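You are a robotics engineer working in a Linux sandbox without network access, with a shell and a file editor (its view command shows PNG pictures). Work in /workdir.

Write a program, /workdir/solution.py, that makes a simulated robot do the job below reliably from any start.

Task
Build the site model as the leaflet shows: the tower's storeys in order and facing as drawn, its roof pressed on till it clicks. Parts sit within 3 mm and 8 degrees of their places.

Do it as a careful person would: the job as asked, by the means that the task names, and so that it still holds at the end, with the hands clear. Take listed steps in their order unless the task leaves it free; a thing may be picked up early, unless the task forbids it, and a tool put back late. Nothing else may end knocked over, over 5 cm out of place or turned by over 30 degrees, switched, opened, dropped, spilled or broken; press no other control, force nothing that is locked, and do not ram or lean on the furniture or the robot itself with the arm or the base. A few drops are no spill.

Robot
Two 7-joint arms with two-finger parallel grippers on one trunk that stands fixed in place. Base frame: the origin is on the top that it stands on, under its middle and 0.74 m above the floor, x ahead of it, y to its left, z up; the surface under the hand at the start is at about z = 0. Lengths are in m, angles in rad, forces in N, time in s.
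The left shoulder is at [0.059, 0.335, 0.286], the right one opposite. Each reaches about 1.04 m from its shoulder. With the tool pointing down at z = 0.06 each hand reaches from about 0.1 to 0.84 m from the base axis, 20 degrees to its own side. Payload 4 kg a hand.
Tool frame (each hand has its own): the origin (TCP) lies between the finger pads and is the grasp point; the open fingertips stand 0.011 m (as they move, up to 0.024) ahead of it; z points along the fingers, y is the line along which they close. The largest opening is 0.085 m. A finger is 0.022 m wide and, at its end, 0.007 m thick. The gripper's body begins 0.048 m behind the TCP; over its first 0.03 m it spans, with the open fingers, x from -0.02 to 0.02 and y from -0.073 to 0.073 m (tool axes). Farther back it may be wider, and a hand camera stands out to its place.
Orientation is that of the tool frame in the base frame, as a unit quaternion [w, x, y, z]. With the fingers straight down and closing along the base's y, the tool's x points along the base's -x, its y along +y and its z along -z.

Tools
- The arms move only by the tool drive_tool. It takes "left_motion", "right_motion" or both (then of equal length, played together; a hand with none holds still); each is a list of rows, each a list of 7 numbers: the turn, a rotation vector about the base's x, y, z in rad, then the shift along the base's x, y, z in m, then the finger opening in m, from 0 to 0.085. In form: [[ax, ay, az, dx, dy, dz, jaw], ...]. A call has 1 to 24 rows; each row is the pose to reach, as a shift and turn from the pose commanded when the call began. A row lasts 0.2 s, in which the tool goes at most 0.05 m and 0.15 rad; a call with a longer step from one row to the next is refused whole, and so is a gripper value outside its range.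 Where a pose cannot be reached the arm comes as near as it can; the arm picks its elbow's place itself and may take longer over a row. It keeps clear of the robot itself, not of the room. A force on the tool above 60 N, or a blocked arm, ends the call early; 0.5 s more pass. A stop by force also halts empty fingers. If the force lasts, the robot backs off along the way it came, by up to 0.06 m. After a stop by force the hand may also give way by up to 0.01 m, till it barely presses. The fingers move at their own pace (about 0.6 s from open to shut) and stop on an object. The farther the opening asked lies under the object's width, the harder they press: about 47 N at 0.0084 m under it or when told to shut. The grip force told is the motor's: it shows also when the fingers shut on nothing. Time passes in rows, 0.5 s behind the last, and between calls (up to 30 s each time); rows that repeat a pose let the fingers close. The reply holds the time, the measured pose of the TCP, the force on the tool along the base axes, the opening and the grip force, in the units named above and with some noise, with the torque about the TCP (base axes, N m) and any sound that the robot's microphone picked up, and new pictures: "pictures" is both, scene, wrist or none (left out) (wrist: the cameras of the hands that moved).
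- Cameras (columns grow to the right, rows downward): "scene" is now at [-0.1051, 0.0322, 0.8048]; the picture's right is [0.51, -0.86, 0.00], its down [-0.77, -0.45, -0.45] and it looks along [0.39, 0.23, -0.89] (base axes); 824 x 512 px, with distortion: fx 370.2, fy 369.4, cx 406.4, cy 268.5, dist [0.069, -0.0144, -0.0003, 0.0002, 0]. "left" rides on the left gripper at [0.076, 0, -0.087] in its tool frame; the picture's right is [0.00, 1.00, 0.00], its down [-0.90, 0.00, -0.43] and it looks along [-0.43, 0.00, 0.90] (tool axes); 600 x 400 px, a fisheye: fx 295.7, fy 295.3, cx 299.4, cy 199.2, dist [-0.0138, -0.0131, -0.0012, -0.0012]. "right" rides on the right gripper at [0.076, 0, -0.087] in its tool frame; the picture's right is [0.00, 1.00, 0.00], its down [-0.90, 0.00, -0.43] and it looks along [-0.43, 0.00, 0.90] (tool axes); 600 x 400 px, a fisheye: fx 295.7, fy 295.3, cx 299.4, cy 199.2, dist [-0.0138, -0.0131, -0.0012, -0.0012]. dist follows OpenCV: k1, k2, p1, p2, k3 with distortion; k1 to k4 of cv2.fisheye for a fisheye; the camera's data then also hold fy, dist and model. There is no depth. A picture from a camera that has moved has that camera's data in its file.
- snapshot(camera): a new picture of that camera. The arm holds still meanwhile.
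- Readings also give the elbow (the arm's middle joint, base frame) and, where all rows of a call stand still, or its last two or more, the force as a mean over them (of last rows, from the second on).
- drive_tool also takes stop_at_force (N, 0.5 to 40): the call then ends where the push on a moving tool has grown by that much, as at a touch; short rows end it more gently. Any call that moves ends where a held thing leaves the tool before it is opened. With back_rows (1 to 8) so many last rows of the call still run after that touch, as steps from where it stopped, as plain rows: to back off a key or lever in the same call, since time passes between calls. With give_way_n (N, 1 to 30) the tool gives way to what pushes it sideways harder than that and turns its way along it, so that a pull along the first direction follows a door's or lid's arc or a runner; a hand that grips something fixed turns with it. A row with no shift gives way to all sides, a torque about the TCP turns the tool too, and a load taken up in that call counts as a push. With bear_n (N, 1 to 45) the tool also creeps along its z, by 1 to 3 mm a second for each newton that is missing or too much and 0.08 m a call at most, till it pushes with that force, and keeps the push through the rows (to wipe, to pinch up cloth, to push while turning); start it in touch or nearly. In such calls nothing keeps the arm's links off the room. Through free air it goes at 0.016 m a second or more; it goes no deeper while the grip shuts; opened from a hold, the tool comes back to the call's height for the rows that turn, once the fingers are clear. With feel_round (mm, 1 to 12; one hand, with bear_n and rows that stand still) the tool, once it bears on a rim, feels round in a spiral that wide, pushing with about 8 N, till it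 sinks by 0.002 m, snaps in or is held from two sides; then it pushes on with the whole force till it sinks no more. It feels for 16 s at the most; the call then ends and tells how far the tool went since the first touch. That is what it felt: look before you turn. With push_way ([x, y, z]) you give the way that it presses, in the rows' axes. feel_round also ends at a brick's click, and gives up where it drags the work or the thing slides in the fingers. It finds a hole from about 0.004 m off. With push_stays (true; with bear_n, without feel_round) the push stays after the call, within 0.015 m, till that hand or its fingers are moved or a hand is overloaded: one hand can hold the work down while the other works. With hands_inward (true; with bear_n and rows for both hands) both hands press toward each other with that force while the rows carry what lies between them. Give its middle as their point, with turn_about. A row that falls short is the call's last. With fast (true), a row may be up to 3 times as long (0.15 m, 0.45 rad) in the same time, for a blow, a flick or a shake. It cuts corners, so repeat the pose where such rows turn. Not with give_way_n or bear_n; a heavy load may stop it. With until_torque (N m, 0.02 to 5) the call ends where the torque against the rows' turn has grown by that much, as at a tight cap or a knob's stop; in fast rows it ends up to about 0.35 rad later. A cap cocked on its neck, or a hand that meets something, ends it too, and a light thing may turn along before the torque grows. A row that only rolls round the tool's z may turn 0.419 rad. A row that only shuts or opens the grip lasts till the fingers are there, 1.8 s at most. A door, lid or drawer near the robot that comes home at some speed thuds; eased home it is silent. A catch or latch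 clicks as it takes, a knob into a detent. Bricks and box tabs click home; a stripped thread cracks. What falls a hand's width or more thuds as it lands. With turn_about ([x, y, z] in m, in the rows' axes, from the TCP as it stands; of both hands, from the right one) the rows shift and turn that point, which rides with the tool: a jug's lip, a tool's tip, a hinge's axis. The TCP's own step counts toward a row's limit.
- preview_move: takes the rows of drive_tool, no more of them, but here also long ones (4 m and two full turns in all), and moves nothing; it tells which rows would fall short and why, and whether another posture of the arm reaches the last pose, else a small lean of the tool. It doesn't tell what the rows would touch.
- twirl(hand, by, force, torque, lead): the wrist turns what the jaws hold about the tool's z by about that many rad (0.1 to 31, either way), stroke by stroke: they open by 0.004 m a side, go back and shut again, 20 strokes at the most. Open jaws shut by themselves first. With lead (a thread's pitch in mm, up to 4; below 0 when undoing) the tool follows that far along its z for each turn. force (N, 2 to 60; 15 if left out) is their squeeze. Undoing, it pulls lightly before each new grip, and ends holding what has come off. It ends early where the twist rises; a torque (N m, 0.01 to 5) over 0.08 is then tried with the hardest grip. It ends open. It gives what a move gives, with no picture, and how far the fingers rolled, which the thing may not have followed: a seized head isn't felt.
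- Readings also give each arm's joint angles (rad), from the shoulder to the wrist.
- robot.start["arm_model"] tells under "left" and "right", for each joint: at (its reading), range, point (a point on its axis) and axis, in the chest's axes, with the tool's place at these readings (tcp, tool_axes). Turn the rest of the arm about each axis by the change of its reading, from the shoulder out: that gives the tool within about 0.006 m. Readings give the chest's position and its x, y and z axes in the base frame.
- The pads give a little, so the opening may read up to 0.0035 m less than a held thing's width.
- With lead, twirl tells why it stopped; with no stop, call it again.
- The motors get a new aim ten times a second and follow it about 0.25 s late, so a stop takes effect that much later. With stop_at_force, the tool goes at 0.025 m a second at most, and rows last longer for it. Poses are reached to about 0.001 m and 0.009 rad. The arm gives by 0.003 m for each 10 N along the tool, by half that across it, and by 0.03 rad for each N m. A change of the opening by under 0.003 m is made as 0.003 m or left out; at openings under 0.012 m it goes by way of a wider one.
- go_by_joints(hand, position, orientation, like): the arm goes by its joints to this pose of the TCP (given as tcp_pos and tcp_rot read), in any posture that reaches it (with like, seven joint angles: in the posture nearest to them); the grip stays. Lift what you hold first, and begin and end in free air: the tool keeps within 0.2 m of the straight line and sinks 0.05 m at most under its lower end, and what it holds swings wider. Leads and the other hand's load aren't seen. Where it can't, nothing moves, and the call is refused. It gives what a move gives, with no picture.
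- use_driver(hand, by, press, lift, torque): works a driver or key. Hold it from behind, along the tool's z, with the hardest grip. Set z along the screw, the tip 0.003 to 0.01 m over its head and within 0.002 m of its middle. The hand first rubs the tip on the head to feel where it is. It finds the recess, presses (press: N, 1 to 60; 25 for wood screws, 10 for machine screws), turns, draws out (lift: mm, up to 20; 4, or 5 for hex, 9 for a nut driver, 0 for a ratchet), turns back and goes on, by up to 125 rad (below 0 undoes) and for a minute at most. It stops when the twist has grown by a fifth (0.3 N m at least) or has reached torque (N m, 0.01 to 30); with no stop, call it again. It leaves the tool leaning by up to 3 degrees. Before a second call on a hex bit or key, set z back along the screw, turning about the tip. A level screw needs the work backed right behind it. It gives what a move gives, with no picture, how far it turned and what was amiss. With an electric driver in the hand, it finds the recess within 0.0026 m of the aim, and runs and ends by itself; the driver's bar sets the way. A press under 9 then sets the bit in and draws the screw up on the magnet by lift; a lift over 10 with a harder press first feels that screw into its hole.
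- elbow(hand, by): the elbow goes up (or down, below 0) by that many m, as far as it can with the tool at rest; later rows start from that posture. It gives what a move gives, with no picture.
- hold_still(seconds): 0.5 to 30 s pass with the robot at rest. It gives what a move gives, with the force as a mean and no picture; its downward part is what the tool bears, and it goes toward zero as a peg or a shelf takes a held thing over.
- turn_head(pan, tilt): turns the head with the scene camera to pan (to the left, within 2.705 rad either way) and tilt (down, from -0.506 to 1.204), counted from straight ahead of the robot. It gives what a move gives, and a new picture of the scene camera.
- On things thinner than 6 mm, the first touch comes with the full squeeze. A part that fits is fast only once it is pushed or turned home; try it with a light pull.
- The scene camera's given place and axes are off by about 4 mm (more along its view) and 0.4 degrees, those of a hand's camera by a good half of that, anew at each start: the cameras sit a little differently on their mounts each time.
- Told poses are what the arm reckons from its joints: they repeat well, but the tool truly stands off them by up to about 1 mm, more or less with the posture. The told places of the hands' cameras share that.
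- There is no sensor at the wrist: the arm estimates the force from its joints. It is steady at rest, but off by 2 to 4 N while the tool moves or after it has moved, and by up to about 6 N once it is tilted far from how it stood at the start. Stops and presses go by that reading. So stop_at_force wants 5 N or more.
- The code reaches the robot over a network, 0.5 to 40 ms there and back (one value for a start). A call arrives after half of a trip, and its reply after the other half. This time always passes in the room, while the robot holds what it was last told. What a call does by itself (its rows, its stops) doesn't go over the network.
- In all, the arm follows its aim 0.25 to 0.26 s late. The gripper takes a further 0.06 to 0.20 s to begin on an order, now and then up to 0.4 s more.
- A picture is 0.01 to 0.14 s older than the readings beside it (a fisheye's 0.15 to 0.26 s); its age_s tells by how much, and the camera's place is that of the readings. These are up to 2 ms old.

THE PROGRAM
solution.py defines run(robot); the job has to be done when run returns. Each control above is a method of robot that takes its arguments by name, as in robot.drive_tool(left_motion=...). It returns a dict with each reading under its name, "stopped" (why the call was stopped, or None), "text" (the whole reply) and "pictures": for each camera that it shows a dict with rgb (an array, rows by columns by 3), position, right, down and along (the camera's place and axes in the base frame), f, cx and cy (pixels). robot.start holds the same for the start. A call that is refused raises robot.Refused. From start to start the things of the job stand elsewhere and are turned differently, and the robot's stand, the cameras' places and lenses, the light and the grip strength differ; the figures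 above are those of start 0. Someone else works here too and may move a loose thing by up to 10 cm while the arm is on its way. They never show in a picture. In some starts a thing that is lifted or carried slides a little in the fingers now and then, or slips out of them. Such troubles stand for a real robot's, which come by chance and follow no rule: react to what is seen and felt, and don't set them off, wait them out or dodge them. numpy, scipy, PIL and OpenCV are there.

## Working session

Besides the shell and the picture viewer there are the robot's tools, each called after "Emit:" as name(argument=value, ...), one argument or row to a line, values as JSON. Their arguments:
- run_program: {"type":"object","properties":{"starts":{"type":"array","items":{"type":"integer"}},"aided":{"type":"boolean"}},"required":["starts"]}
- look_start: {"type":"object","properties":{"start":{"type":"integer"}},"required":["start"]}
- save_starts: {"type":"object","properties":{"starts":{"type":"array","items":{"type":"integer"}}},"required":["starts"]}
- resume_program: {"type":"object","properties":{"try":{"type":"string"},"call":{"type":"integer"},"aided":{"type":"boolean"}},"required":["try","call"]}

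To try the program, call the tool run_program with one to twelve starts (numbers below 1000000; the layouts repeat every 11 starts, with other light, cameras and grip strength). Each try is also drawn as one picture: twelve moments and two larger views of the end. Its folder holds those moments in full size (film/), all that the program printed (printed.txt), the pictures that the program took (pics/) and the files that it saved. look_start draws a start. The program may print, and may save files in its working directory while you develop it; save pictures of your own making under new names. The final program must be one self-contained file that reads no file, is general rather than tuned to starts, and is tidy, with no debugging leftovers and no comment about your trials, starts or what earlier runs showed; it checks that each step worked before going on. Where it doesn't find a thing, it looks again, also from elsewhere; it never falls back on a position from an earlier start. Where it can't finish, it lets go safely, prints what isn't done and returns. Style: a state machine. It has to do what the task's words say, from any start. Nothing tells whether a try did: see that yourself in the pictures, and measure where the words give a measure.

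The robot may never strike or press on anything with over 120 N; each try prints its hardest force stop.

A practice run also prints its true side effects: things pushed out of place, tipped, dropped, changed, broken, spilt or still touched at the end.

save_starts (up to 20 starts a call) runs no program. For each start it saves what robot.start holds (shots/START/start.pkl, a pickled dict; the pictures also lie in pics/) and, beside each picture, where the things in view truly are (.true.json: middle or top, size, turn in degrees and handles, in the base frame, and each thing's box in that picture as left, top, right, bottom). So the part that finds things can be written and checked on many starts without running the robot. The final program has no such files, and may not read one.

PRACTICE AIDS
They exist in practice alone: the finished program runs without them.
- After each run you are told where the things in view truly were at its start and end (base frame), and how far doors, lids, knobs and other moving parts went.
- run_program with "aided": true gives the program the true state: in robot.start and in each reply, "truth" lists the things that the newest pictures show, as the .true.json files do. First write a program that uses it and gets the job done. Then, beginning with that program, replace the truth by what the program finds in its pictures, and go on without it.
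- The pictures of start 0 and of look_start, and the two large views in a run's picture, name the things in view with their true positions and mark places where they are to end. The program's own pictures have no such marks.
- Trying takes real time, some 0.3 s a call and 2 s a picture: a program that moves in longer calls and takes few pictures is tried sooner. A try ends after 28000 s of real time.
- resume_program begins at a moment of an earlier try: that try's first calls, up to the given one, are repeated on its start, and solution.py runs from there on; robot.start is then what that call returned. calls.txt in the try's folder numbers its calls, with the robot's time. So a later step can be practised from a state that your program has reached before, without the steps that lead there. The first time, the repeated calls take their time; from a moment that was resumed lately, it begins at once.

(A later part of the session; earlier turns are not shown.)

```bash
    def choose(self):
        """Plan the move for the leaflet's next step."""
        site, self.aim = self.site, None
        steps, built = site.open_places(), sum(bool(thing.place) for thing in site.things)
        if built > self.most_built:
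            self.most_built, self.attempts = built, 0
            for arm in self.crew.arms:
                arm.shunned = []
        self.attempts += 1
        if not steps:
            return self.inspect
        things = site.loose(steps[0][0].kind)
        if not things:
            return self.search
        self.move = self.crew.plan(things, steps[0])
        return self.reach

    def search(self):
        """Look for the part that is needed next, all over the bench."""
        site = self.site
        name = site.open_places()[0][0].kind
        for x, y in ((0, 0), (0, 0.27), (-0.22, 0.25), (-0.22, -0.25), (0, -0.27), (0.1, -0.4), (0.1, 0.4), (-0.15, 0)):
            for view in self.crew.look_at(carry(site.bench.board, (x, y, 0)), 0.3):
                site.sight_plate(view)
                site.review(view)
            if site.loose(name):
                return self.choose
        self.attempts += 3
        self.crew.use(self.crew.other(self.arm))
        raise Trouble(f'the {name} is not to be found')

    def reach(self):
        """Hover over the part and look at it closely; plan anew if it is not as it was thought to be."""
        move, site = self.move, self.site
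        self.crew.use(move.arm)
        self.aim = move.pick
        self.travel(shifted(self.aim, way_out(self.aim) * HOVER), opened(move.width, FINGER_GAP))
        view = self.arm.look()
        site.sight_plate(view)
        there = site.sight(move.thing, view)
        site.review(view, move.thing)
        if not there:
            print(f'the {move.kind.colour} part is not where it was')
            return self.choose
        change = difference(move.pick, self.aim)
        hand = hand_blocks(move.width)[:3] + hand_blocks(self.arm.jaw)
        room_left = self.crew.room(self.arm, move.thing).check(move.pick[None], hand)[2][0]
        if np.linalg.norm(change[:3]) > 8 * MM or np.linalg.norm(change[3:]) > 12 * DEG or room_left < 0.5 * MM:
            return self.choose
        return self.grip

    def grip(self):
        """Go down around the part, close the fingers and lift it."""
        move, thing, arm = self.move, self.move.thing, self.arm
        arm.go(shifted(move.pick, way_out(move.pick) * (HOVER - 0.008)))
        if arm.feel(move.pick, 10) and arm.feel(move.pick, 10) and arm.off(move.pick) > 3 * MM:
            raise Trouble('the fingers met something on their way down')
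        seen = Estimate(thing.estimate.pose @ move.twin, thing.estimate.cov).moved(inverse(arm.tool))
        arm.set_jaw(move.width - SQUEEZE)
        if not arm.holds(move.width):
            raise Trouble('the fingers did not close on the part')
        lift = 0.035
        if move.place:
            above = thing.estimate.pose[:3, 3] - (self.site.bench.plate.pose @ move.place.pose)[:3, 3]
            if np.linalg.norm(above[:2]) < 5 * MM:
                lift = max(lift, move.place.entry + 0.018 - above[2])
        squared = nudged(inverse(move.grip), difference(seen.pose, inverse(move.grip)) * (1, 0, 1, 0, 1, 0))
        thing.estimate = Estimate(squared, seen.cov + spread((0.4, 1, 0.4), (0.6, 0.4, 0.6)))
        thing.holder, arm.held, self.blocks = arm, thing, 0
        arm.go(shifted(arm.tool, Z * lift), 0.012)
        return self.carry_over

    def carry_over(self):
        move = self.move
        self.aim = self.target(move.thing.estimate.pose)
        self.travel(shifted(self.aim, Z * (0.018 + (move.place.entry if move.place else 0))))
        return self.align if move.place else self.set_down

    def held_pose(self, view):
        """Where the part lies in the tool frame now."""
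        if not self.arm.holds(self.move.width):
            raise Slipped('the part is no longer between the fingers')
        return inverse(self.arm.tool) @ self.site.sight_held(self.move.thing, view).pose

    def set_down(self):
        """Stand the part on its free spot."""
        arm = self.arm
        self.seat = self.target(self.held_pose(arm.look()))
        arm.go(shifted(self.seat, Z * 0.008))
        while arm.feel(shifted(self.seat, -Z * 0.004), 6, 0.002) and self.height() > 3 * MM and self.blocks < 3:
            self.blocks += 1
        self.move.thing.regrips += 1
        return self.release

    def align(self):
        """Bring the part over its seat, by pictures that show both."""
        arm, move = self.arm, self.move
        for height in (4 * MM, 2.5 * MM, 2.5 * MM, 2.5 * MM):
            view = arm.look()
            held, plate = self.held_pose(view), self.site.sight_plate(view)
            if plate is None:
                raise Trouble('the plate is not in sight')
            self.seat = self.target(held, plate)
            change = difference(self.seat, self.aim)
            if np.linalg.norm(change[:3]) > 6 * MM or np.linalg.norm(change[3:]) > 5 * DEG:
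                cost = holding_costs(self.crew.room(arm), (self.seat @ held)[None], inverse(held)[None],
                                     np.array([move.width]), RELEASE_GAP, max(HOVER, move.place.entry + 0.02))
                self.attempts += 1
                if not np.isfinite(cost).all() or self.attempts > self.MOST_ATTEMPTS:
                    raise Trouble('the part cannot be seated as it is held now')
                return self.carry_over
            goal = shifted(self.seat, Z * (move.place.entry + height))
            change = difference(goal, arm.tool)
            self.note('aligning', None)
            if np.linalg.norm(change[:2]) < 0.45 * MM and np.linalg.norm(change[3:]) < 0.7 * DEG and abs(change[2]) < 3 * MM:
                break
            arm.go(goal, 0.01)
        return self.insert

    def insert(self):
        """Lower the part into its seat. If it catches on the rim, aim anew; from the second time, feel round first."""
        arm, place = self.arm, self.move.place
        inside = max(place.entry - 5 * MM, 2.5 * MM)
        for force in (6, 8):
            touched = arm.feel(shifted(self.seat, Z * max(place.entry - 9 * MM, -3 * MM)), force, 0.002)
            self.note('probe', touched)
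            if self.height() < inside:
                break
        if self.height() > inside and self.blocks:
            self.note('blocked', arm.look())
            arm.play([arm.tool], bear_n=8, feel_round=1 + self.blocks / 2, push_way=[0, 0, -1])
            self.note('felt', None)
        if self.height() > inside and place.kind != 'roof':
            self.note('blocked', arm.look())
            self.blocks += 1
            arm.go(shifted(self.seat, Z * (place.entry + 2.5 * MM)), 0.01)
            if self.blocks > 4:
                raise Trouble('the part does not go into its seat')
            return self.align
        if place.kind == 'roof':
            return self.press
        for force in (8, 12, 16):
            if self.height() > MM or not touched:
                touched = arm.feel(shifted(arm.tool, -Z * (self.height() + 4 * MM)), force)
                self.note('down', touched)
        self.note('seated', arm.look())
        return self.release

    def press(self):
        """Press the roof on till it clicks."""
        arm = self.arm
        self.note('roof', arm.look())
        arm.set_jaw(self.move.width - 2 * SQUEEZE)
        for force in (15, 25, 35, 45):
            arm.play([arm.tool] * 10, bear_n=force, push_way=[0, 0, -1])
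            self.note('pressed', sorted(arm.reading))
            if 'click' in arm.reading['text']:
                self.clicked = True
                break
        self.note('seated', arm.look())
        return self.release

    def release(self):
        move, arm = self.move, self.arm
        arm.set_jaw(opened(move.width, RELEASE_GAP))
        move.thing.estimate = move.thing.estimate.loosened(spread(1, 2)).moved(arm.tool)
        move.thing.holder, move.thing.place, arm.held, self.aim = None, move.place, None, None
        arm.go(shifted(arm.tool, Z * max(0.045, move.place.entry + 0.012 if move.place else 0)), 0.012)
        return self.verify if move.place else self.choose

    def verify(self):
        self.sits(self.move.thing, [self.arm.look()])
        return self.choose

    def inspect(self):
        """A last look at all that could have been knocked from its place."""
        views = self.crew.look_at(self.site.bench.plate.pose[:3, 3], 0.32) or [self.arm.look()]
        exposed = [thing for thing in self.site.things if 'storey' not in thing.place.kind]
        return self.finish if all(self.sits(thing, views) for thing in exposed) else self.choose

    def recover(self):
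        """After any trouble: get the hand clear, and see how things lie now."""
        arm, site = self.arm, self.site
        if site.bench is None or arm is None or not arm.calibrated and not site.things:
            return self.find_bench
        if arm.held and arm.holds(self.move.width):
            return self.put_aside
        spot = arm.tool[:3, 3] * (1, 1, 0)
        if arm.held:
            site.things.remove(arm.held)
            arm.held = None
        if self.move and arm.jaw < opened(self.move.width, RELEASE_GAP):
            arm.set_jaw(opened(self.move.width, RELEASE_GAP))
        arm.rise(HOVER)
        for view in self.crew.look_at(spot, 0.26) or [arm.look()]:
            site.sight_plate(view)
            site.review(view)
        return self.choose

    def put_aside(self):
        """Set the held part down on a free spot, to take it anew."""
        arm, move = self.arm, self.move
        if move.place and self.seat is not None and np.linalg.norm((arm.tool - self.seat)[:2, 3]) < 0.01:
            arm.rise(move.place.entry + 0.018 - self.height())
        stages = self.crew.stages(move.thing, lying=True)
        costs = holding_costs(self.crew.room(arm), stages, inverse(move.thing.estimate.pose)[None],
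                              np.array([move.width]), RELEASE_GAP)[:, 0] + 5 * (stages[:, 2, 2] < 0.99)
        if not np.isfinite(costs.min()):
            return self.give_up
        move.place, move.goal, self.blocks = None, stages[np.argmin(costs)], 0
        return self.carry_over

    def give_up(self):
        """Lower what is held till it rests, and let go."""
        arm = self.arm
        if arm and arm.held:
            arm.feel(shifted(arm.tool, -Z * arm.tool[2, 3]), 6)
            arm.set_jaw(opened(self.move.width, RELEASE_GAP))
            self.site.things.remove(arm.held)
            arm.held = None
            arm.rise(HOVER)
        return self.finish

    def finish(self):
        """Take the hand clear and tell how the job stands."""
        try:
            if self.arm:
                self.crew.park(self.arm)
        except (Trouble, self.robot.Refused) as trouble:
            print(trouble)
        missing = [place.kind for step in self.site.open_places() for place in step]
        if missing:
            print('Not done: ' + ', '.join(missing))
        else:
            print('The model is built.' if self.clicked else 'Not done: the roof is on, but it did not click.')


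def run(robot):
    Builder(robot).run()
EOF
python3 - <<'EOF'
def rep(a,b):
    global s
    assert a in s,a
    s=s.replace(a,b)
s=open('src/a_geometry.py').read()
rep('def unit(','''def levelled(pose, z):
    """The pose set level, at the height z."""
    return frame((*pose[:2, 3], z), turn(Z * np.arctan2(pose[1, 0], pose[0, 0])))


def unit(''')
open('src/a_geometry.py','w').write(s)
s=open('src/b_kit.py').read()
rep("PLATE_SIZE, BOARD_SIZE = (160, 240, 21.3), (250, 660, 8)\n","PLATE_SIZE, BOARD_SIZE = (160, 240, 21.3), (250, 660, 8)\nPLATE_TOP = (PLATE_SIZE[2] + BOARD_SIZE[2]) * MM\n")
open('src/b_kit.py','w').write(s)
s=open('src/d_fit.py').read()
rep("(PLATE_SIZE[2] + BOARD_SIZE[2]) * MM","PLATE_TOP")
open('src/d_fit.py','w').write(s)
s=open('src/h_plan.py').read()
rep("FINGER_GAP, RELEASE_GAP = 6.5 * MM, 3.5 * MM","FINGER_GAP, RELEASE_GAP, SQUEEZE = 6.5 * MM, 3.5 * MM, 7 * MM")
open('src/h_plan.py','w').write(s)
s=open('src/i_find.py').read()
rep("    top = (PLATE_SIZE[2] + BOARD_SIZE[2]) * MM\n","")
rep("(-0.8, 0.8), top, 0.1)","(-0.8, 0.8), PLATE_TOP, 0.1)")
rep('''    def measure_leaflets(self, views):
''','''    def off_plate(self, point):
        """How far a point lies beyond the plate's edge, as seen from above."""
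        return (np.abs(carry(inverse(self.plate.pose), point)[:2]) - np.array(PLATE_SIZE[:2]) / 2 * MM).max()

    def off_board(self, points):
        """How far points lie beyond the board's edges, along its x and y."""
        return np.abs(carry(inverse(self.board), points)[..., :2]) - np.array(BOARD_SIZE[:2]) / 2 * MM

    def measure(self, views, others):
        self.board = fit(views, board_shape(), Estimate(self.board, spread((8, 8, 0.3), (0.05, 0.05, 2))), others).pose
        self._measure_leaflets(views)

    def _measure_leaflets(self, views):
''')
rep('''        on_plate = (np.abs(carry(inverse(self.plate.pose), point)[:2]) - np.array(PLATE_SIZE[:2]) / 2 * MM).max()
        local = carry(inverse(self.board), point)[:2]
        beyond = np.abs(local) - np.array(BOARD_SIZE[:2]) / 2 * MM
''','''        on_plate, beyond, local = self.off_plate(point), self.off_board(point), carry(inverse(self.board), point)
''')
open('src/i_find.py','w').write(s)
s=open('src/j_drive.py').read()
rep("        self.mount, self.calibrated = np.eye(4), False\n","        self.mount, self.calibrated = np.eye(4), False\n        self.held, self.shunned = None, []\n")
rep("    def view(self, picture):","""    def holds(self, width):
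        return -4 * MM < self.opening - width < 3 * MM and self.read('grip_force') > 5

    def off(self, pose):
        return np.linalg.norm((pose - self.tool)[:3, 3])

    def view(self, picture):""")
rep("    def feel(self,","""    def rise(self, height):
        \"\"\"Straight up, as far as the arm can.\"\"\"
        if height > 0:
            self.play(line(self.tool, shifted(self.tool, Z * height), 0.012))

    def feel(self,""")
open('src/j_drive.py','w').write(s)
EOF
cat > src/z_debug.py <<'EOF'


# ---- development only
import pickle as _pk, time as _tm, traceback as _tb
np.set_printoptions(precision=2, suppress=True, linewidth=200)
_LOG = []
_B = [None]
def _dd(a, b): return difference(a, b) * np.r_[1e3, 1e3, 1e3, 57.3, 57.3, 57.3]
def _name(b, t): return next(n for n, k in b.site.kinds.items() if k is t.kind)
def _wrap_state(name):
    f = getattr(Builder, name)
    def g(self):
        _B[0] = self; self._state = name
        t = max(a.reading['time'] for a in self.crew.arms); c = _tm.process_time()
        r = f(self)
        m = self.move; o = ''
        if name == 'choose' and m and r == self.reach:
            o = '>>> %s %s cost %.1f w%d tilt %d %s at %s up %.2f' % (m.kind.colour, m.arm.name, m.cost, m.width * 1e3, np.arccos(-m.grip[2, 2]) / DEG * -np.sign(m.grip[2, 0]), 'direct' if m.place else 'STAGE %s' % m.goal[:3, 3], (self.site.middle_of(m.thing) * 1e3).round(), m.thing.estimate.pose[2, 2])
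        if name == 'survey':
            o = 'mount %s feet %s' % (_dd(self.arm.mount, np.eye(4)), self.site.bench.feet + self.site.bench.board[0, 3])
            for th in self.site.things:
                e = th.estimate; o += '\n    %s %s yaw %d tilt %d m%.2f c%.2f' % (th.kind.colour, (carry(e.pose, th.kind.shape.middle) * 1e3).round(), np.arctan2(e.pose[1, 0], e.pose[0, 0]) / DEG, np.arccos(min(1, e.pose[2, 2])) / DEG, e.match, e.colour)
        if name == 'reach' and m: o = 'm%.2f c%.2f' % (m.thing.estimate.match, getattr(m.thing.estimate, 'colour', 9))
        if name == 'grip': o = 'opening %.1f force %.0f' % (self.arm.opening * 1e3, self.arm.read('grip_force'))
        if self.arm and name in ('reach', 'carry_over'): o += ' q %s' % (self.arm.angles)
        if name in ('recover', 'search'): o = 'lacking %s' % [n for n in self.site.kinds if self.site.lacking(n)]
        if o or name not in ('align', 'insert', 'release', 'verify'): print('[%5.1f] %s (cpu %.1f) %s' % (t, name, _tm.process_time() - c, o))
        return r
    g.__name__ = name
    setattr(Builder, name, g)
for _n in 'find_bench survey choose search reach grip carry_over set_down align insert release recover finish verify press press_home inspect put_aside give_up'.split():
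    if hasattr(Builder, _n): _wrap_state(_n)
def _look2(self):
    r = self.robot.snapshot(camera=self.name); b = _B[0]; p = dict(r['pictures'][self.name]); s = b.site
    p['jpg'] = cv2.imencode('.png', p['rgb'])[1]; rgb = p.pop('rgb')
    m = b.move
    _LOG.append(dict(state=b._state, pic=p, truth=r.get('truth'), tool=self.tool, opening=self.opening, mount=self.mount, arm=self.name, time=self.reading['time'],
                     plate=s.bench.plate.pose if s.bench else None, board=s.bench.board if s.bench else None, feet=s.bench.feet if s.bench else None,
                     things=[(_name(b, t), s.pose_of(t), t.place is not None, t.holder is not None, m is not None and t is m.thing, t.estimate.cov) for t in s.things],
                     goal=m.goal if m and m.place else None))
    return self.view(r['pictures'][self.name])
Arm.look = _look2
_play = Arm.play
def _play2(self, poses, **o):
    try: return _play(self, poses, **o)
    finally:
        t = self.reading['text']; extra = [l for l in t.split('\n') if not l.startswith(('left_', 'right_', 'time', 'chest', 'head', 'done', 'truth')) and 'joints allow' not in l and 'changed by as much as was asked' not in l]
        if extra: print('      ~', ' / '.join(extra)[:330])
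Arm.play = _play2
_sh = Site.sight_held
def _sh2(self, thing, view):
    before = thing.estimate; e = _sh(self, thing, view)
    self._last = 'inhand %s m%.2f%s' % (_dd(inverse(thing.holder.tool) @ e.pose, before.pose), e.match, '' if before is thing.estimate else ' SLID')
    if before is not thing.estimate: print('    SLID', self._last)
    return e
Site.sight_held = _sh2
_ip = Site.in_place
def _ip2(self, thing, view):
    r = _ip(self, thing, view); goal = (self.sight_plate(view) or self.bench.plate).pose @ thing.place.pose
    e = fit([view], thing.kind.shape, Estimate(goal, spread(1.2, 1.5)), self.bodies(thing))
    print('    #%d in place %s: %s off %s m%.2f s%d' % (len(_LOG) - 1, thing.kind.colour, r, _dd(e.pose, goal), e.match, e.support)); return r
Site.in_place = _ip2
def _note(self, what, value):
    a = self.arm; o = ''; s = self.site
    if isinstance(value, View):
        _LOG[-1]['state'] = what
        if a.held:
            e = fit([value], a.held.kind.shape, a.held.estimate.loosened(spread(.7, 1)).moved(a.tool))
            p = fit([value], s.plate_shape, Estimate(s.bench.plate.pose, spread((2, 2, .8), (.2, .2, 1))), s.bodies(s.bench))
            o = 'seen %s m%.2f/%.2f' % (_dd(e.pose, p.pose @ self.move.goal), e.match, p.match)
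    elif what == 'aligning': o = s._last
    else: o = str(value)
    print('    #%d %s: %s %s %s' % (len(_LOG) - 1, what, _dd(a.tool, self.seat), '' if what == 'aligning' else 'F %s' % a.read('contact_force'), o))
Builder.note = _note
_run = run
def run(robot):
    try: _run(robot)
    except Exception: print(_tb.format_exc())
    finally: _pk.dump(_LOG, open('log.pkl', 'wb'))
EOF
python3 - <<'EOF'
s=open('/workdir/dev/off.py').read()
i=s.index('class OB('); j=s.index('def make(s)')
s=s[:i]+'''def _hunt(self,views):
    if self.things: return
    for t in self.T:
        if t['name'] in NAME:
            e=Estimate(tpose(t),spread(1,1),1,100); e.colour=1
            self.things.append(Thing(self.kinds[NAME[t['name']]],e))
Site.hunt=_hunt; Site.review=lambda *a: None; Site.sight=lambda *a: True; Site.in_place=lambda *a: True
Site.sight_plate=lambda self,*a: self.bench.plate
Site.sight_held=lambda self,t,v: t.estimate.moved(t.holder.tool)
class V0:
    def remount(s,m): pass
Arm.look=lambda self: V0()
def calibrate(v,f): return np.eye(4),f[0].pose
Bench.measure=lambda *a: None
class OB(Builder):
    def find_bench(self):
        p=[t for t in self.site.T if t['name']=='site plate'][0]
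        self.site.bench=Bench(Estimate(levelled(tpose(p),PLATE_TOP),spread(.5,.1)))
        self.site.bench.feet[:]=self.foot-self.site.bench.board[0,3]
        return self.survey
    def insert(self):
        self.arm.go(self.seat); self.clicked=True; return self.release
    def set_down(self):
        self.arm.go(self.target(self.move.thing.estimate.pose)); self.move.thing.regrips+=1; return self.release
    def choose(self):
        r=Builder.choose(self); m=self.move
        if r==self.reach and self.verbose:
            print('%s:%s %.1f w%d t%d%s |'%(m.kind.colour[:3],m.arm.name[0].upper(),m.cost,m.width*1e3,np.arccos(-m.grip[2,2])/DEG*-np.sign(m.grip[2,0]),'' if m.place else ' STAGE'),end=' ')
        return r
'''+s[j:]
s=s.replace("B=OB.__new__(OB); R.B=B; Builder.__init__(B,R); B.kinds=KINDS","B=OB(R); R.B=B; B.site.kinds=KINDS")
s=s.replace("B.T=T2","B.site.T=T2").replace("s.B.arms","s.B.crew.arms")
i=s.index('def go(s'); j=s.index("if __name__")
s=s[:i]+'''def go(s,verbose=True):
    B=make(s); B.verbose=verbose; t0=time.time(); B.run()
    print('  calls',B.robot.calls,'time %.0f'%B.robot.r['time'],'cpu %.0f'%(time.time()-t0))
    return B
'''+s[j:]
open('/workdir/dev/off.py','w').write(s)
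EOF
sed -i 's/0.03\],turn(Z\*(t\[.yaw.\]+90)/0.0293],turn(Z*(t["yaw"]+90)/' dev/dv.py
sh dev/mk.sh; sh dev/offall.sh | cut -c1-420
```

```text
2012 solution.py
layout 0
yel:L 2.5 w58 t7 | pur:L 2.8 w50 t15 | pin:R 4.8 w18 t-22 | gre:R 1.3 w24 t15 | gre:R 0.9 w24 t22 | gre:R 0.8 w24 t29 | ora:L 5.3 w58 t22 | whi:L 4.0 w58 t29 | tea:L 6.6 w42 t45 | whi:L 4.4 w58 t29 | blu:L 2.8 w42 t0 | red:L 3.8 w30 t0 | The model is built.
  calls 150 time 319 cpu 29
layout 1
yel:L 2.9 w58 t7 | pur:L 3.2 w50 t15 | pin:R 4.5 w18 t7 | gre:R 1.3 w24 t15 | gre:R 1.0 w24 t22 | gre:R 1.4 w24 t29 | ora:R 3.8 w58 t22 | whi:R 3.8 w42 t-29 | tea:L 7.6 w42 t45 | whi:L 2.7 w58 t7 | blu:L 2.5 w58 t7 | red:L 4.0 w34 t0 | The model is built.
  calls 144 time 305 cpu 25
layout 2
yel:R 2.8 w58 t15 | pur:R 4.8 w50 t15 | pin:R 13.2 w18 t0 STAGE | pin:L 8.5 w18 t22 | gre:R 3.1 w24 t52 | gre:R 1.6 w24 t37 | gre:R 1.4 w24 t29 | ora:R 3.8 w58 t22 | whi:R 4.0 w58 t29 | tea:L 4.2 w42 t0 | reach: the left arm has no clear way
tea:L 3.1 w58 t7 | whi:L 2.2 w42 t0 | blu:L 2.1 w58 t0 | red:L 3.4 w30 t0 | The model is built.
  calls 162 time 339 cpu 30
layout 3
yel:R 2.3 w58 t7 | pur:R 3.5 w50 t15 | pin:R 8.8 w18 t0 STAGE | pin:L 4.2 w18 t0 | gre:L 1.3 w24 t22 | gre:L 1.7 w24 t22 | gre:R 3.4 w24 t45 | ora:R 4.4 w58 t22 | whi:R 4.8 w42 t15 | tea:L 3.6 w42 t0 | reach: the left arm has no clear way
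tea:L 3.1 w58 t7 | whi:L 3.7 w58 t-15 | blu:L 2.4 w42 t0 | red:L 3.5 w34 t0 | The model is built.
  calls 163 time 346 cpu 26
layout 4
yel:R 2.3 w58 t7 | pur:R 3.9 w50 t15 | pin:R 8.6 w18 t15 | gre:R 0.9 w24 t22 | gre:R 1.3 w24 t37 | gre:R 1.4 w24 t37 | ora:R 3.8 w58 t22 | whi:R 4.0 w58 t29 | tea:R 2.2 w42 t0 | whi:L 3.4 w42 t0 | blu:L 2.2 w42 t0 | red:L 3.7 w34 t0 | The model is built.
  calls 145 time 299 cpu 18
layout 5
yel:L 2.2 w58 t7 | pur:L 3.2 w50 t15 | pin:R 4.2 w18 t0 | gre:R 1.3 w24 t15 | gre:R 0.9 w24 t22 | gre:R 0.7 w24 t29 | ora:L 5.7 w58 t29 | whi:L 4.1 w58 t29 | tea:L 3.3 w42 t0 | whi:L 4.6 w42 t37 | blu:L 2.6 w42 t0 | red:L 3.9 w30 t0 | The model is built.
  calls 145 time 292 cpu 22
layout 6
yel:L 2.1 w58 t7 | pur:L 3.5 w50 t15 | pin:R 4.1 w18 t0 | gre:R 1.4 w24 t15 | gre:R 0.9 w24 t22 | gre:R 1.3 w24 t29 | ora:R 8.4 w58 t-15 STAGE | ora:R 3.7 w58 t-22 | whi:L 5.2 w58 t29 | tea:L 9.2 w58 t45 STAGE | tea:L 3.3 w42 t22 | whi:L 4.2 w58 t29 | blu:L 2.6 w42 t15 | red:L 3.8 w34 t0 | The model is built.
  calls 165 time 334 cpu 25
layout 7
yel:L 2.6 w58 t0 | pur:L 3.2 w50 t15 | pin:R 4.2 w18 t0 | gre:R 1.3 w24 t15 | gre:R 0.9 w24 t22 | gre:R 1.5 w24 t29 | ora:R 3.8 w58 t-22 | whi:R 4.4 w42 t-29 | tea:R 7.7 w58 t-22 STAGE | tea:R 3.2 w42 t-15 | whi:L 4.7 w42 t15 | blu:L 2.5 w58 t7 | red:L 3.8 w30 t0 | The model is built.
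  calls 152 time 304 cpu 24
layout 8
yel:R 4.6 w36 t7 | pur:R 3.9 w50 t15 | pin:R 9.0 w18 t0 STAGE | pin:L 4.6 w18 t-7 | gre:L 2.1 w24 t22 | gre:L 2.3 w24 t29 | gre:L 2.4 w24 t45 | ora:L 3.9 w58 t22 | whi:L 4.5 w42 t-45 | tea:L 2.6 w42 t7 | whi:L 2.5 w42 t7 | blu:L 2.1 w42 t0 | red:L 3.5 w30 t0 | The model is built.
  calls 162 time 354 cpu 23
layout 9
yel:R 2.2 w58 t7 | pur:R 3.8 w50 t15 | pin:L 6.7 w18 t-22 | gre:L 1.7 w24 t22 | gre:L 3.1 w24 t37 | gre:R 2.9 w24 t45 | ora:R 3.8 w58 t22 | whi:R 4.8 w42 t22 | tea:L 3.8 w42 t7 | whi:L 2.6 w58 t7 | blu:L 2.1 w42 t0 | red:L 3.5 w30 t0 | The model is built.
  calls 151 time 328 cpu 20
layout 10
yel:R 2.6 w58 t15 | pur:R 4.6 w50 t15 | pin:R 14.4 w18 t7 STAGE | pin:L 8.6 w18 t22 | gre:L 2.4 w24 t22 | gre:R 3.1 w24 t52 | gre:R 1.4 w24 t37 | ora:R 3.8 w58 t22 | whi:R 5.2 w42 t45 | tea:L 4.3 w42 t0 | whi:L 3.4 w42 t0 | blu:L 2.1 w42 t0 | red:L 3.5 w30 t0 | The model is built.
  calls 160 time 330 cpu 30
```

```bash
cd /workdir && ls && wc -l src/* solution.py
```

```text
__pycache__
all.py
dev
pics
runs
shots
solution.py
src
start0
v
    95 src/a_geometry.py
   166 src/b_kit.py
   119 src/c_view.py
   145 src/d_fit.py
   117 src/e_hand.py
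   104 src/f_parts.py
   158 src/g_arm.py
    69 src/h_plan.py
   167 src/i_find.py
   113 src/j_drive.py
   159 src/k_site.py
   182 src/l_crew.py
   339 src/m_build.py
    79 src/z_debug.py
  2012 solution.py
  4024 total
```

```bash
cd /workdir && cat src/m_build.py
```

```text
# ------------------------------------------------------------------ the job

def way_out(tool):
    """The way up along which open fingers pass the sides of what they straddle."""
    return unit(Z - tool[:3, 1] * tool[2, 1])


class Builder:
    """The state machine. Each state is a method that returns the next one; None ends the job.

    find_bench > survey > choose > reach > grip > carry_over > align > insert > (press) > release > verify > choose
    and at last inspect > finish. search looks for a lost part, set_down ends a carry that only serves a regrip,
    recover and put_aside follow any trouble, and give_up ends the job when one part has taken too many attempts.
    """

    MOST_ATTEMPTS = 16

    def __init__(self, robot):
        self.robot, self.crew = robot, Crew(robot)
        self.site = self.crew.site
        self.move = self.aim = self.seat = None
        self.attempts = self.blocks = self.most_built = 0
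        self.clicked = False

    @property
    def arm(self):
        return self.crew.arm

    def run(self):
        state = self.find_bench
        while state:
            try:
                state = state()
            except (Trouble, self.robot.Refused) as trouble:
                print(f'{state.__name__}: {trouble}')
                if self.aim is not None and not isinstance(trouble, Slipped):
                    self.arm.shunned.append(self.aim)
                self.attempts, self.aim = self.attempts + 1, None
                state = self.finish if state == self.give_up else self.recover
            if self.attempts > self.MOST_ATTEMPTS and state in (self.recover, self.choose):
                state = self.give_up

    def travel(self, goal, jaw=None):
        if not self.crew.travel(self.arm, goal, jaw):
            raise Trouble(f'the {self.arm.name} arm has no clear way')

    def target(self, held, plate=None):
        """The tool pose that takes the part, which lies at held in the tool frame, to its goal."""
        move = self.move
        goal = (plate or self.site.bench.plate).pose @ move.goal if move.place else move.goal
        return goal @ inverse(held)

    def height(self):
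        """How far the held part is above its seat."""
        return self.arm.tool[2, 3] - self.seat[2, 3]

    def sits(self, thing, views):
        """Whether a built-in thing is seen at its place, in these views or else from two other sides."""
        for bearing in (1.0, -1.0, None):
            if any(self.site.in_place(thing, view) for view in views):
                return True
            if bearing:
                views = self.crew.look_at(self.site.middle_of(thing), 0.24, bearing) or views
        self.site.unbuild(thing, views[0])
        print(f'the {thing.kind.colour} part is not at its place')
        return False

    def note(self, what, value):
        pass

    # -- states

    def find_bench(self):
        """Find the plate in the pictures of the start, or else from the arms' parking poses."""
        crew, pictures = self.crew, self.robot.start['pictures']
        views = [View(pictures['scene'])] + [arm.view(pictures[arm.name]) for arm in crew.arms]
        for arm in (*crew.arms, None):
            plate = best_of(list(filter(None, [find_plate([view], self.site.plate_shape) for view in views])))
            if plate:
                self.site.bench = Bench(Estimate(levelled(plate.pose, PLATE_TOP), plate.cov))
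                return self.survey
            if arm:
                crew.park(arm)
                views = [arm.look(), View(self.robot.snapshot(camera='scene')['pictures']['scene'])]
        raise Trouble('the plate is not in sight')

    def survey(self):
        """Look over the bench with the nearer arm: board, leaflets and parts."""
        crew, site, bench = self.crew, self.site, self.site.bench
        views = crew.use(min(crew.arms, key=lambda arm: np.linalg.norm(bench.board[:3, 3] - arm.chain.foot)))
        bench.board = Bench(bench.plate).board
        side = np.sign((carry(self.arm.tool, 0.2 * X) - bench.board[:3, 3])[1]) or 1
        for x, y in ((-0.2, 0.22), (0.03, 0.28), (0.06, 0), (0.03, -0.28), (-0.2, -0.22)):
            views += crew.look_at(carry(bench.board, (x, side * y, 0)), 0.33)
        bench.measure(views, site.bodies())
        site.hunt(views)
        return self.choose

    def choose(self):
        """Plan the move for the leaflet's next step."""
        site, self.aim = self.site, None
        steps, built = site.open_places(), sum(bool(thing.place) for thing in site.things)
        if built > self.most_built:
            self.most_built, self.attempts = built, 0
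            for arm in self.crew.arms:
                arm.shunned = []
        self.attempts += 1
        if not steps:
            return self.inspect
        things = site.loose(steps[0][0].kind)
        if not things:
            return self.search
        self.move = self.crew.plan(things, steps[0])
        return self.reach

    def search(self):
        """Look for the part that is needed next, all over the bench."""
        site = self.site
        name = site.open_places()[0][0].kind
        for x, y in ((0, 0), (0, 0.27), (-0.22, 0.25), (-0.22, -0.25), (0, -0.27), (0.1, -0.4), (0.1, 0.4), (-0.15, 0)):
            for view in self.crew.look_at(carry(site.bench.board, (x, y, 0)), 0.3):
                site.sight_plate(view)
                site.review(view)
            if site.loose(name):
                return self.choose
        self.attempts += 3
        self.crew.use(self.crew.other(self.arm))
        raise Trouble(f'the {name} is not to be found')

    def reach(self):
        """Hover over the part and look at it closely; plan anew if it is not as it was thought to be."""
        move, site = self.move, self.site
        self.crew.use(move.arm)
        self.aim = move.pick
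        self.travel(shifted(self.aim, way_out(self.aim) * HOVER), opened(move.width, FINGER_GAP))
        view = self.arm.look()
        site.sight_plate(view)
        there = site.sight(move.thing, view)
        site.review(view, move.thing)
        if not there:
            print(f'the {move.kind.colour} part is not where it was')
            return self.choose
        change = difference(move.pick, self.aim)
        hand = hand_blocks(move.width)[:3] + hand_blocks(self.arm.jaw)
        room_left = self.crew.room(self.arm, move.thing).check(move.pick[None], hand)[2][0]
        if np.linalg.norm(change[:3]) > 8 * MM or np.linalg.norm(change[3:]) > 12 * DEG or room_left < 0.5 * MM:
            return self.choose
        return self.grip

    def grip(self):
        """Go down around the part, close the fingers and lift it."""
        move, thing, arm = self.move, self.move.thing, self.arm
        arm.go(shifted(move.pick, way_out(move.pick) * (HOVER - 0.008)))
        if arm.feel(move.pick, 10) and arm.feel(move.pick, 10) and arm.off(move.pick) > 3 * MM:
            raise Trouble('the fingers met something on their way down')
        seen = Estimate(thing.estimate.pose @ move.twin, thing.estimate.cov).moved(inverse(arm.tool))
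        arm.set_jaw(move.width - SQUEEZE)
        if not arm.holds(move.width):
            raise Trouble('the fingers did not close on the part')
        lift = 0.035
        if move.place:
            above = thing.estimate.pose[:3, 3] - (self.site.bench.plate.pose @ move.place.pose)[:3, 3]
            if np.linalg.norm(above[:2]) < 5 * MM:
                lift = max(lift, move.place.entry + 0.018 - above[2])
        squared = nudged(inverse(move.grip), difference(seen.pose, inverse(move.grip)) * (1, 0, 1, 0, 1, 0))
        thing.estimate = Estimate(squared, seen.cov + spread((0.4, 1, 0.4), (0.6, 0.4, 0.6)))
        thing.holder, arm.held, self.blocks = arm, thing, 0
        arm.go(shifted(arm.tool, Z * lift), 0.012)
        return self.carry_over

    def carry_over(self):
        move = self.move
        self.aim = self.target(move.thing.estimate.pose)
        self.travel(shifted(self.aim, Z * (0.018 + (move.place.entry if move.place else 0))))
        return self.align if move.place else self.set_down

    def held_pose(self, view):
        """Where the part lies in the tool frame now."""
        if not self.arm.holds(self.move.width):
            raise Slipped('the part is no longer between the fingers')
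        return inverse(self.arm.tool) @ self.site.sight_held(self.move.thing, view).pose

    def set_down(self):
        """Stand the part on its free spot."""
        arm = self.arm
        self.seat = self.target(self.held_pose(arm.look()))
        arm.go(shifted(self.seat, Z * 0.008))
        while arm.feel(shifted(self.seat, -Z * 0.004), 6, 0.002) and self.height() > 3 * MM and self.blocks < 3:
            self.blocks += 1
        self.move.thing.regrips += 1
        return self.release

    def align(self):
        """Bring the part over its seat, by pictures that show both."""
        arm, move = self.arm, self.move
        for height in (4 * MM, 2.5 * MM, 2.5 * MM, 2.5 * MM):
            view = arm.look()
            held, plate = self.held_pose(view), self.site.sight_plate(view)
            if plate is None:
                raise Trouble('the plate is not in sight')
            self.seat = self.target(held, plate)
            change = difference(self.seat, self.aim)
            if np.linalg.norm(change[:3]) > 6 * MM or np.linalg.norm(change[3:]) > 5 * DEG:
                cost = holding_costs(self.crew.room(arm), (self.seat @ held)[None], inverse(held)[None],
                                     np.array([move.width]), RELEASE_GAP, max(HOVER, move.place.entry + 0.02))
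                self.attempts += 1
                if not np.isfinite(cost).all() or self.attempts > self.MOST_ATTEMPTS:
                    raise Trouble('the part cannot be seated as it is held now')
                return self.carry_over
            goal = shifted(self.seat, Z * (move.place.entry + height))
            change = difference(goal, arm.tool)
            self.note('aligning', None)
            if np.linalg.norm(change[:2]) < 0.45 * MM and np.linalg.norm(change[3:]) < 0.7 * DEG and abs(change[2]) < 3 * MM:
                break
            arm.go(goal, 0.01)
        return self.insert

    def insert(self):
        """Lower the part into its seat. If it catches on the rim, aim anew; from the second time, feel round first."""
        arm, place = self.arm, self.move.place
        inside = max(place.entry - 5 * MM, 2.5 * MM)
        for force in (6, 8):
            touched = arm.feel(shifted(self.seat, Z * max(place.entry - 9 * MM, -3 * MM)), force, 0.002)
            self.note('probe', touched)
            if self.height() < inside:
                break
        if self.height() > inside and self.blocks:
            self.note('blocked', arm.look())
            arm.play([arm.tool], bear_n=8, feel_round=1 + self.blocks / 2, push_way=[0, 0, -1])
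            self.note('felt', None)
        if self.height() > inside and place.kind != 'roof':
            self.note('blocked', arm.look())
            self.blocks += 1
            arm.go(shifted(self.seat, Z * (place.entry + 2.5 * MM)), 0.01)
            if self.blocks > 4:
                raise Trouble('the part does not go into its seat')
            return self.align
        if place.kind == 'roof':
            return self.press
        for force in (8, 12, 16):
            if self.height() > MM or not touched:
                touched = arm.feel(shifted(arm.tool, -Z * (self.height() + 4 * MM)), force)
                self.note('down', touched)
        self.note('seated', arm.look())
        return self.release

    def press(self):
        """Press the roof on till it clicks."""
        arm = self.arm
        self.note('roof', arm.look())
        arm.set_jaw(self.move.width - 2 * SQUEEZE)
        for force in (15, 25, 35, 45):
            arm.play([arm.tool] * 10, bear_n=force, push_way=[0, 0, -1])
            self.note('pressed', sorted(arm.reading))
            if 'click' in arm.reading['text']:
                self.clicked = True
                break
        self.note('seated', arm.look())
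        return self.release

    def release(self):
        move, arm = self.move, self.arm
        arm.set_jaw(opened(move.width, RELEASE_GAP))
        move.thing.estimate = move.thing.estimate.loosened(spread(1, 2)).moved(arm.tool)
        move.thing.holder, move.thing.place, arm.held, self.aim = None, move.place, None, None
        arm.go(shifted(arm.tool, Z * max(0.045, move.place.entry + 0.012 if move.place else 0)), 0.012)
        return self.verify if move.place else self.choose

    def verify(self):
        self.sits(self.move.thing, [self.arm.look()])
        return self.choose

    def inspect(self):
        """A last look at all that could have been knocked from its place."""
        views = self.crew.look_at(self.site.bench.plate.pose[:3, 3], 0.32) or [self.arm.look()]
        exposed = [thing for thing in self.site.things if 'storey' not in thing.place.kind]
        return self.finish if all(self.sits(thing, views) for thing in exposed) else self.choose

    def recover(self):
        """After any trouble: get the hand clear, and see how things lie now."""
        arm, site = self.arm, self.site
        if site.bench is None or arm is None or not arm.calibrated and not site.things:
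            return self.find_bench
        if arm.held and arm.holds(self.move.width):
            return self.put_aside
        spot = arm.tool[:3, 3] * (1, 1, 0)
        if arm.held:
            site.things.remove(arm.held)
            arm.held = None
        if self.move and arm.jaw < opened(self.move.width, RELEASE_GAP):
            arm.set_jaw(opened(self.move.width, RELEASE_GAP))
        arm.rise(HOVER)
        for view in self.crew.look_at(spot, 0.26) or [arm.look()]:
            site.sight_plate(view)
            site.review(view)
        return self.choose

    def put_aside(self):
        """Set the held part down on a free spot, to take it anew."""
        arm, move = self.arm, self.move
        if move.place and self.seat is not None and np.linalg.norm((arm.tool - self.seat)[:2, 3]) < 0.01:
            arm.rise(move.place.entry + 0.018 - self.height())
        stages = self.crew.stages(move.thing, lying=True)
        costs = holding_costs(self.crew.room(arm), stages, inverse(move.thing.estimate.pose)[None],
                              np.array([move.width]), RELEASE_GAP)[:, 0] + 5 * (stages[:, 2, 2] < 0.99)
        if not np.isfinite(costs.min()):
            return self.give_up
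        move.place, move.goal, self.blocks = None, stages[np.argmin(costs)], 0
        return self.carry_over

    def give_up(self):
        """Lower what is held till it rests, and let go."""
        arm = self.arm
        if arm and arm.held:
            arm.feel(shifted(arm.tool, -Z * arm.tool[2, 3]), 6)
            arm.set_jaw(opened(self.move.width, RELEASE_GAP))
            self.site.things.remove(arm.held)
            arm.held = None
            arm.rise(HOVER)
        return self.finish

    def finish(self):
        """Take the hand clear and tell how the job stands."""
        try:
            if self.arm:
                self.crew.park(self.arm)
        except (Trouble, self.robot.Refused) as trouble:
            print(trouble)
        missing = [place.kind for step in self.site.open_places() for place in step]
        if missing:
            print('Not done: ' + ', '.join(missing))
        else:
            print('The model is built.' if self.clicked else 'Not done: the roof is on, but it did not click.')


def run(robot):
    Builder(robot).run()
```

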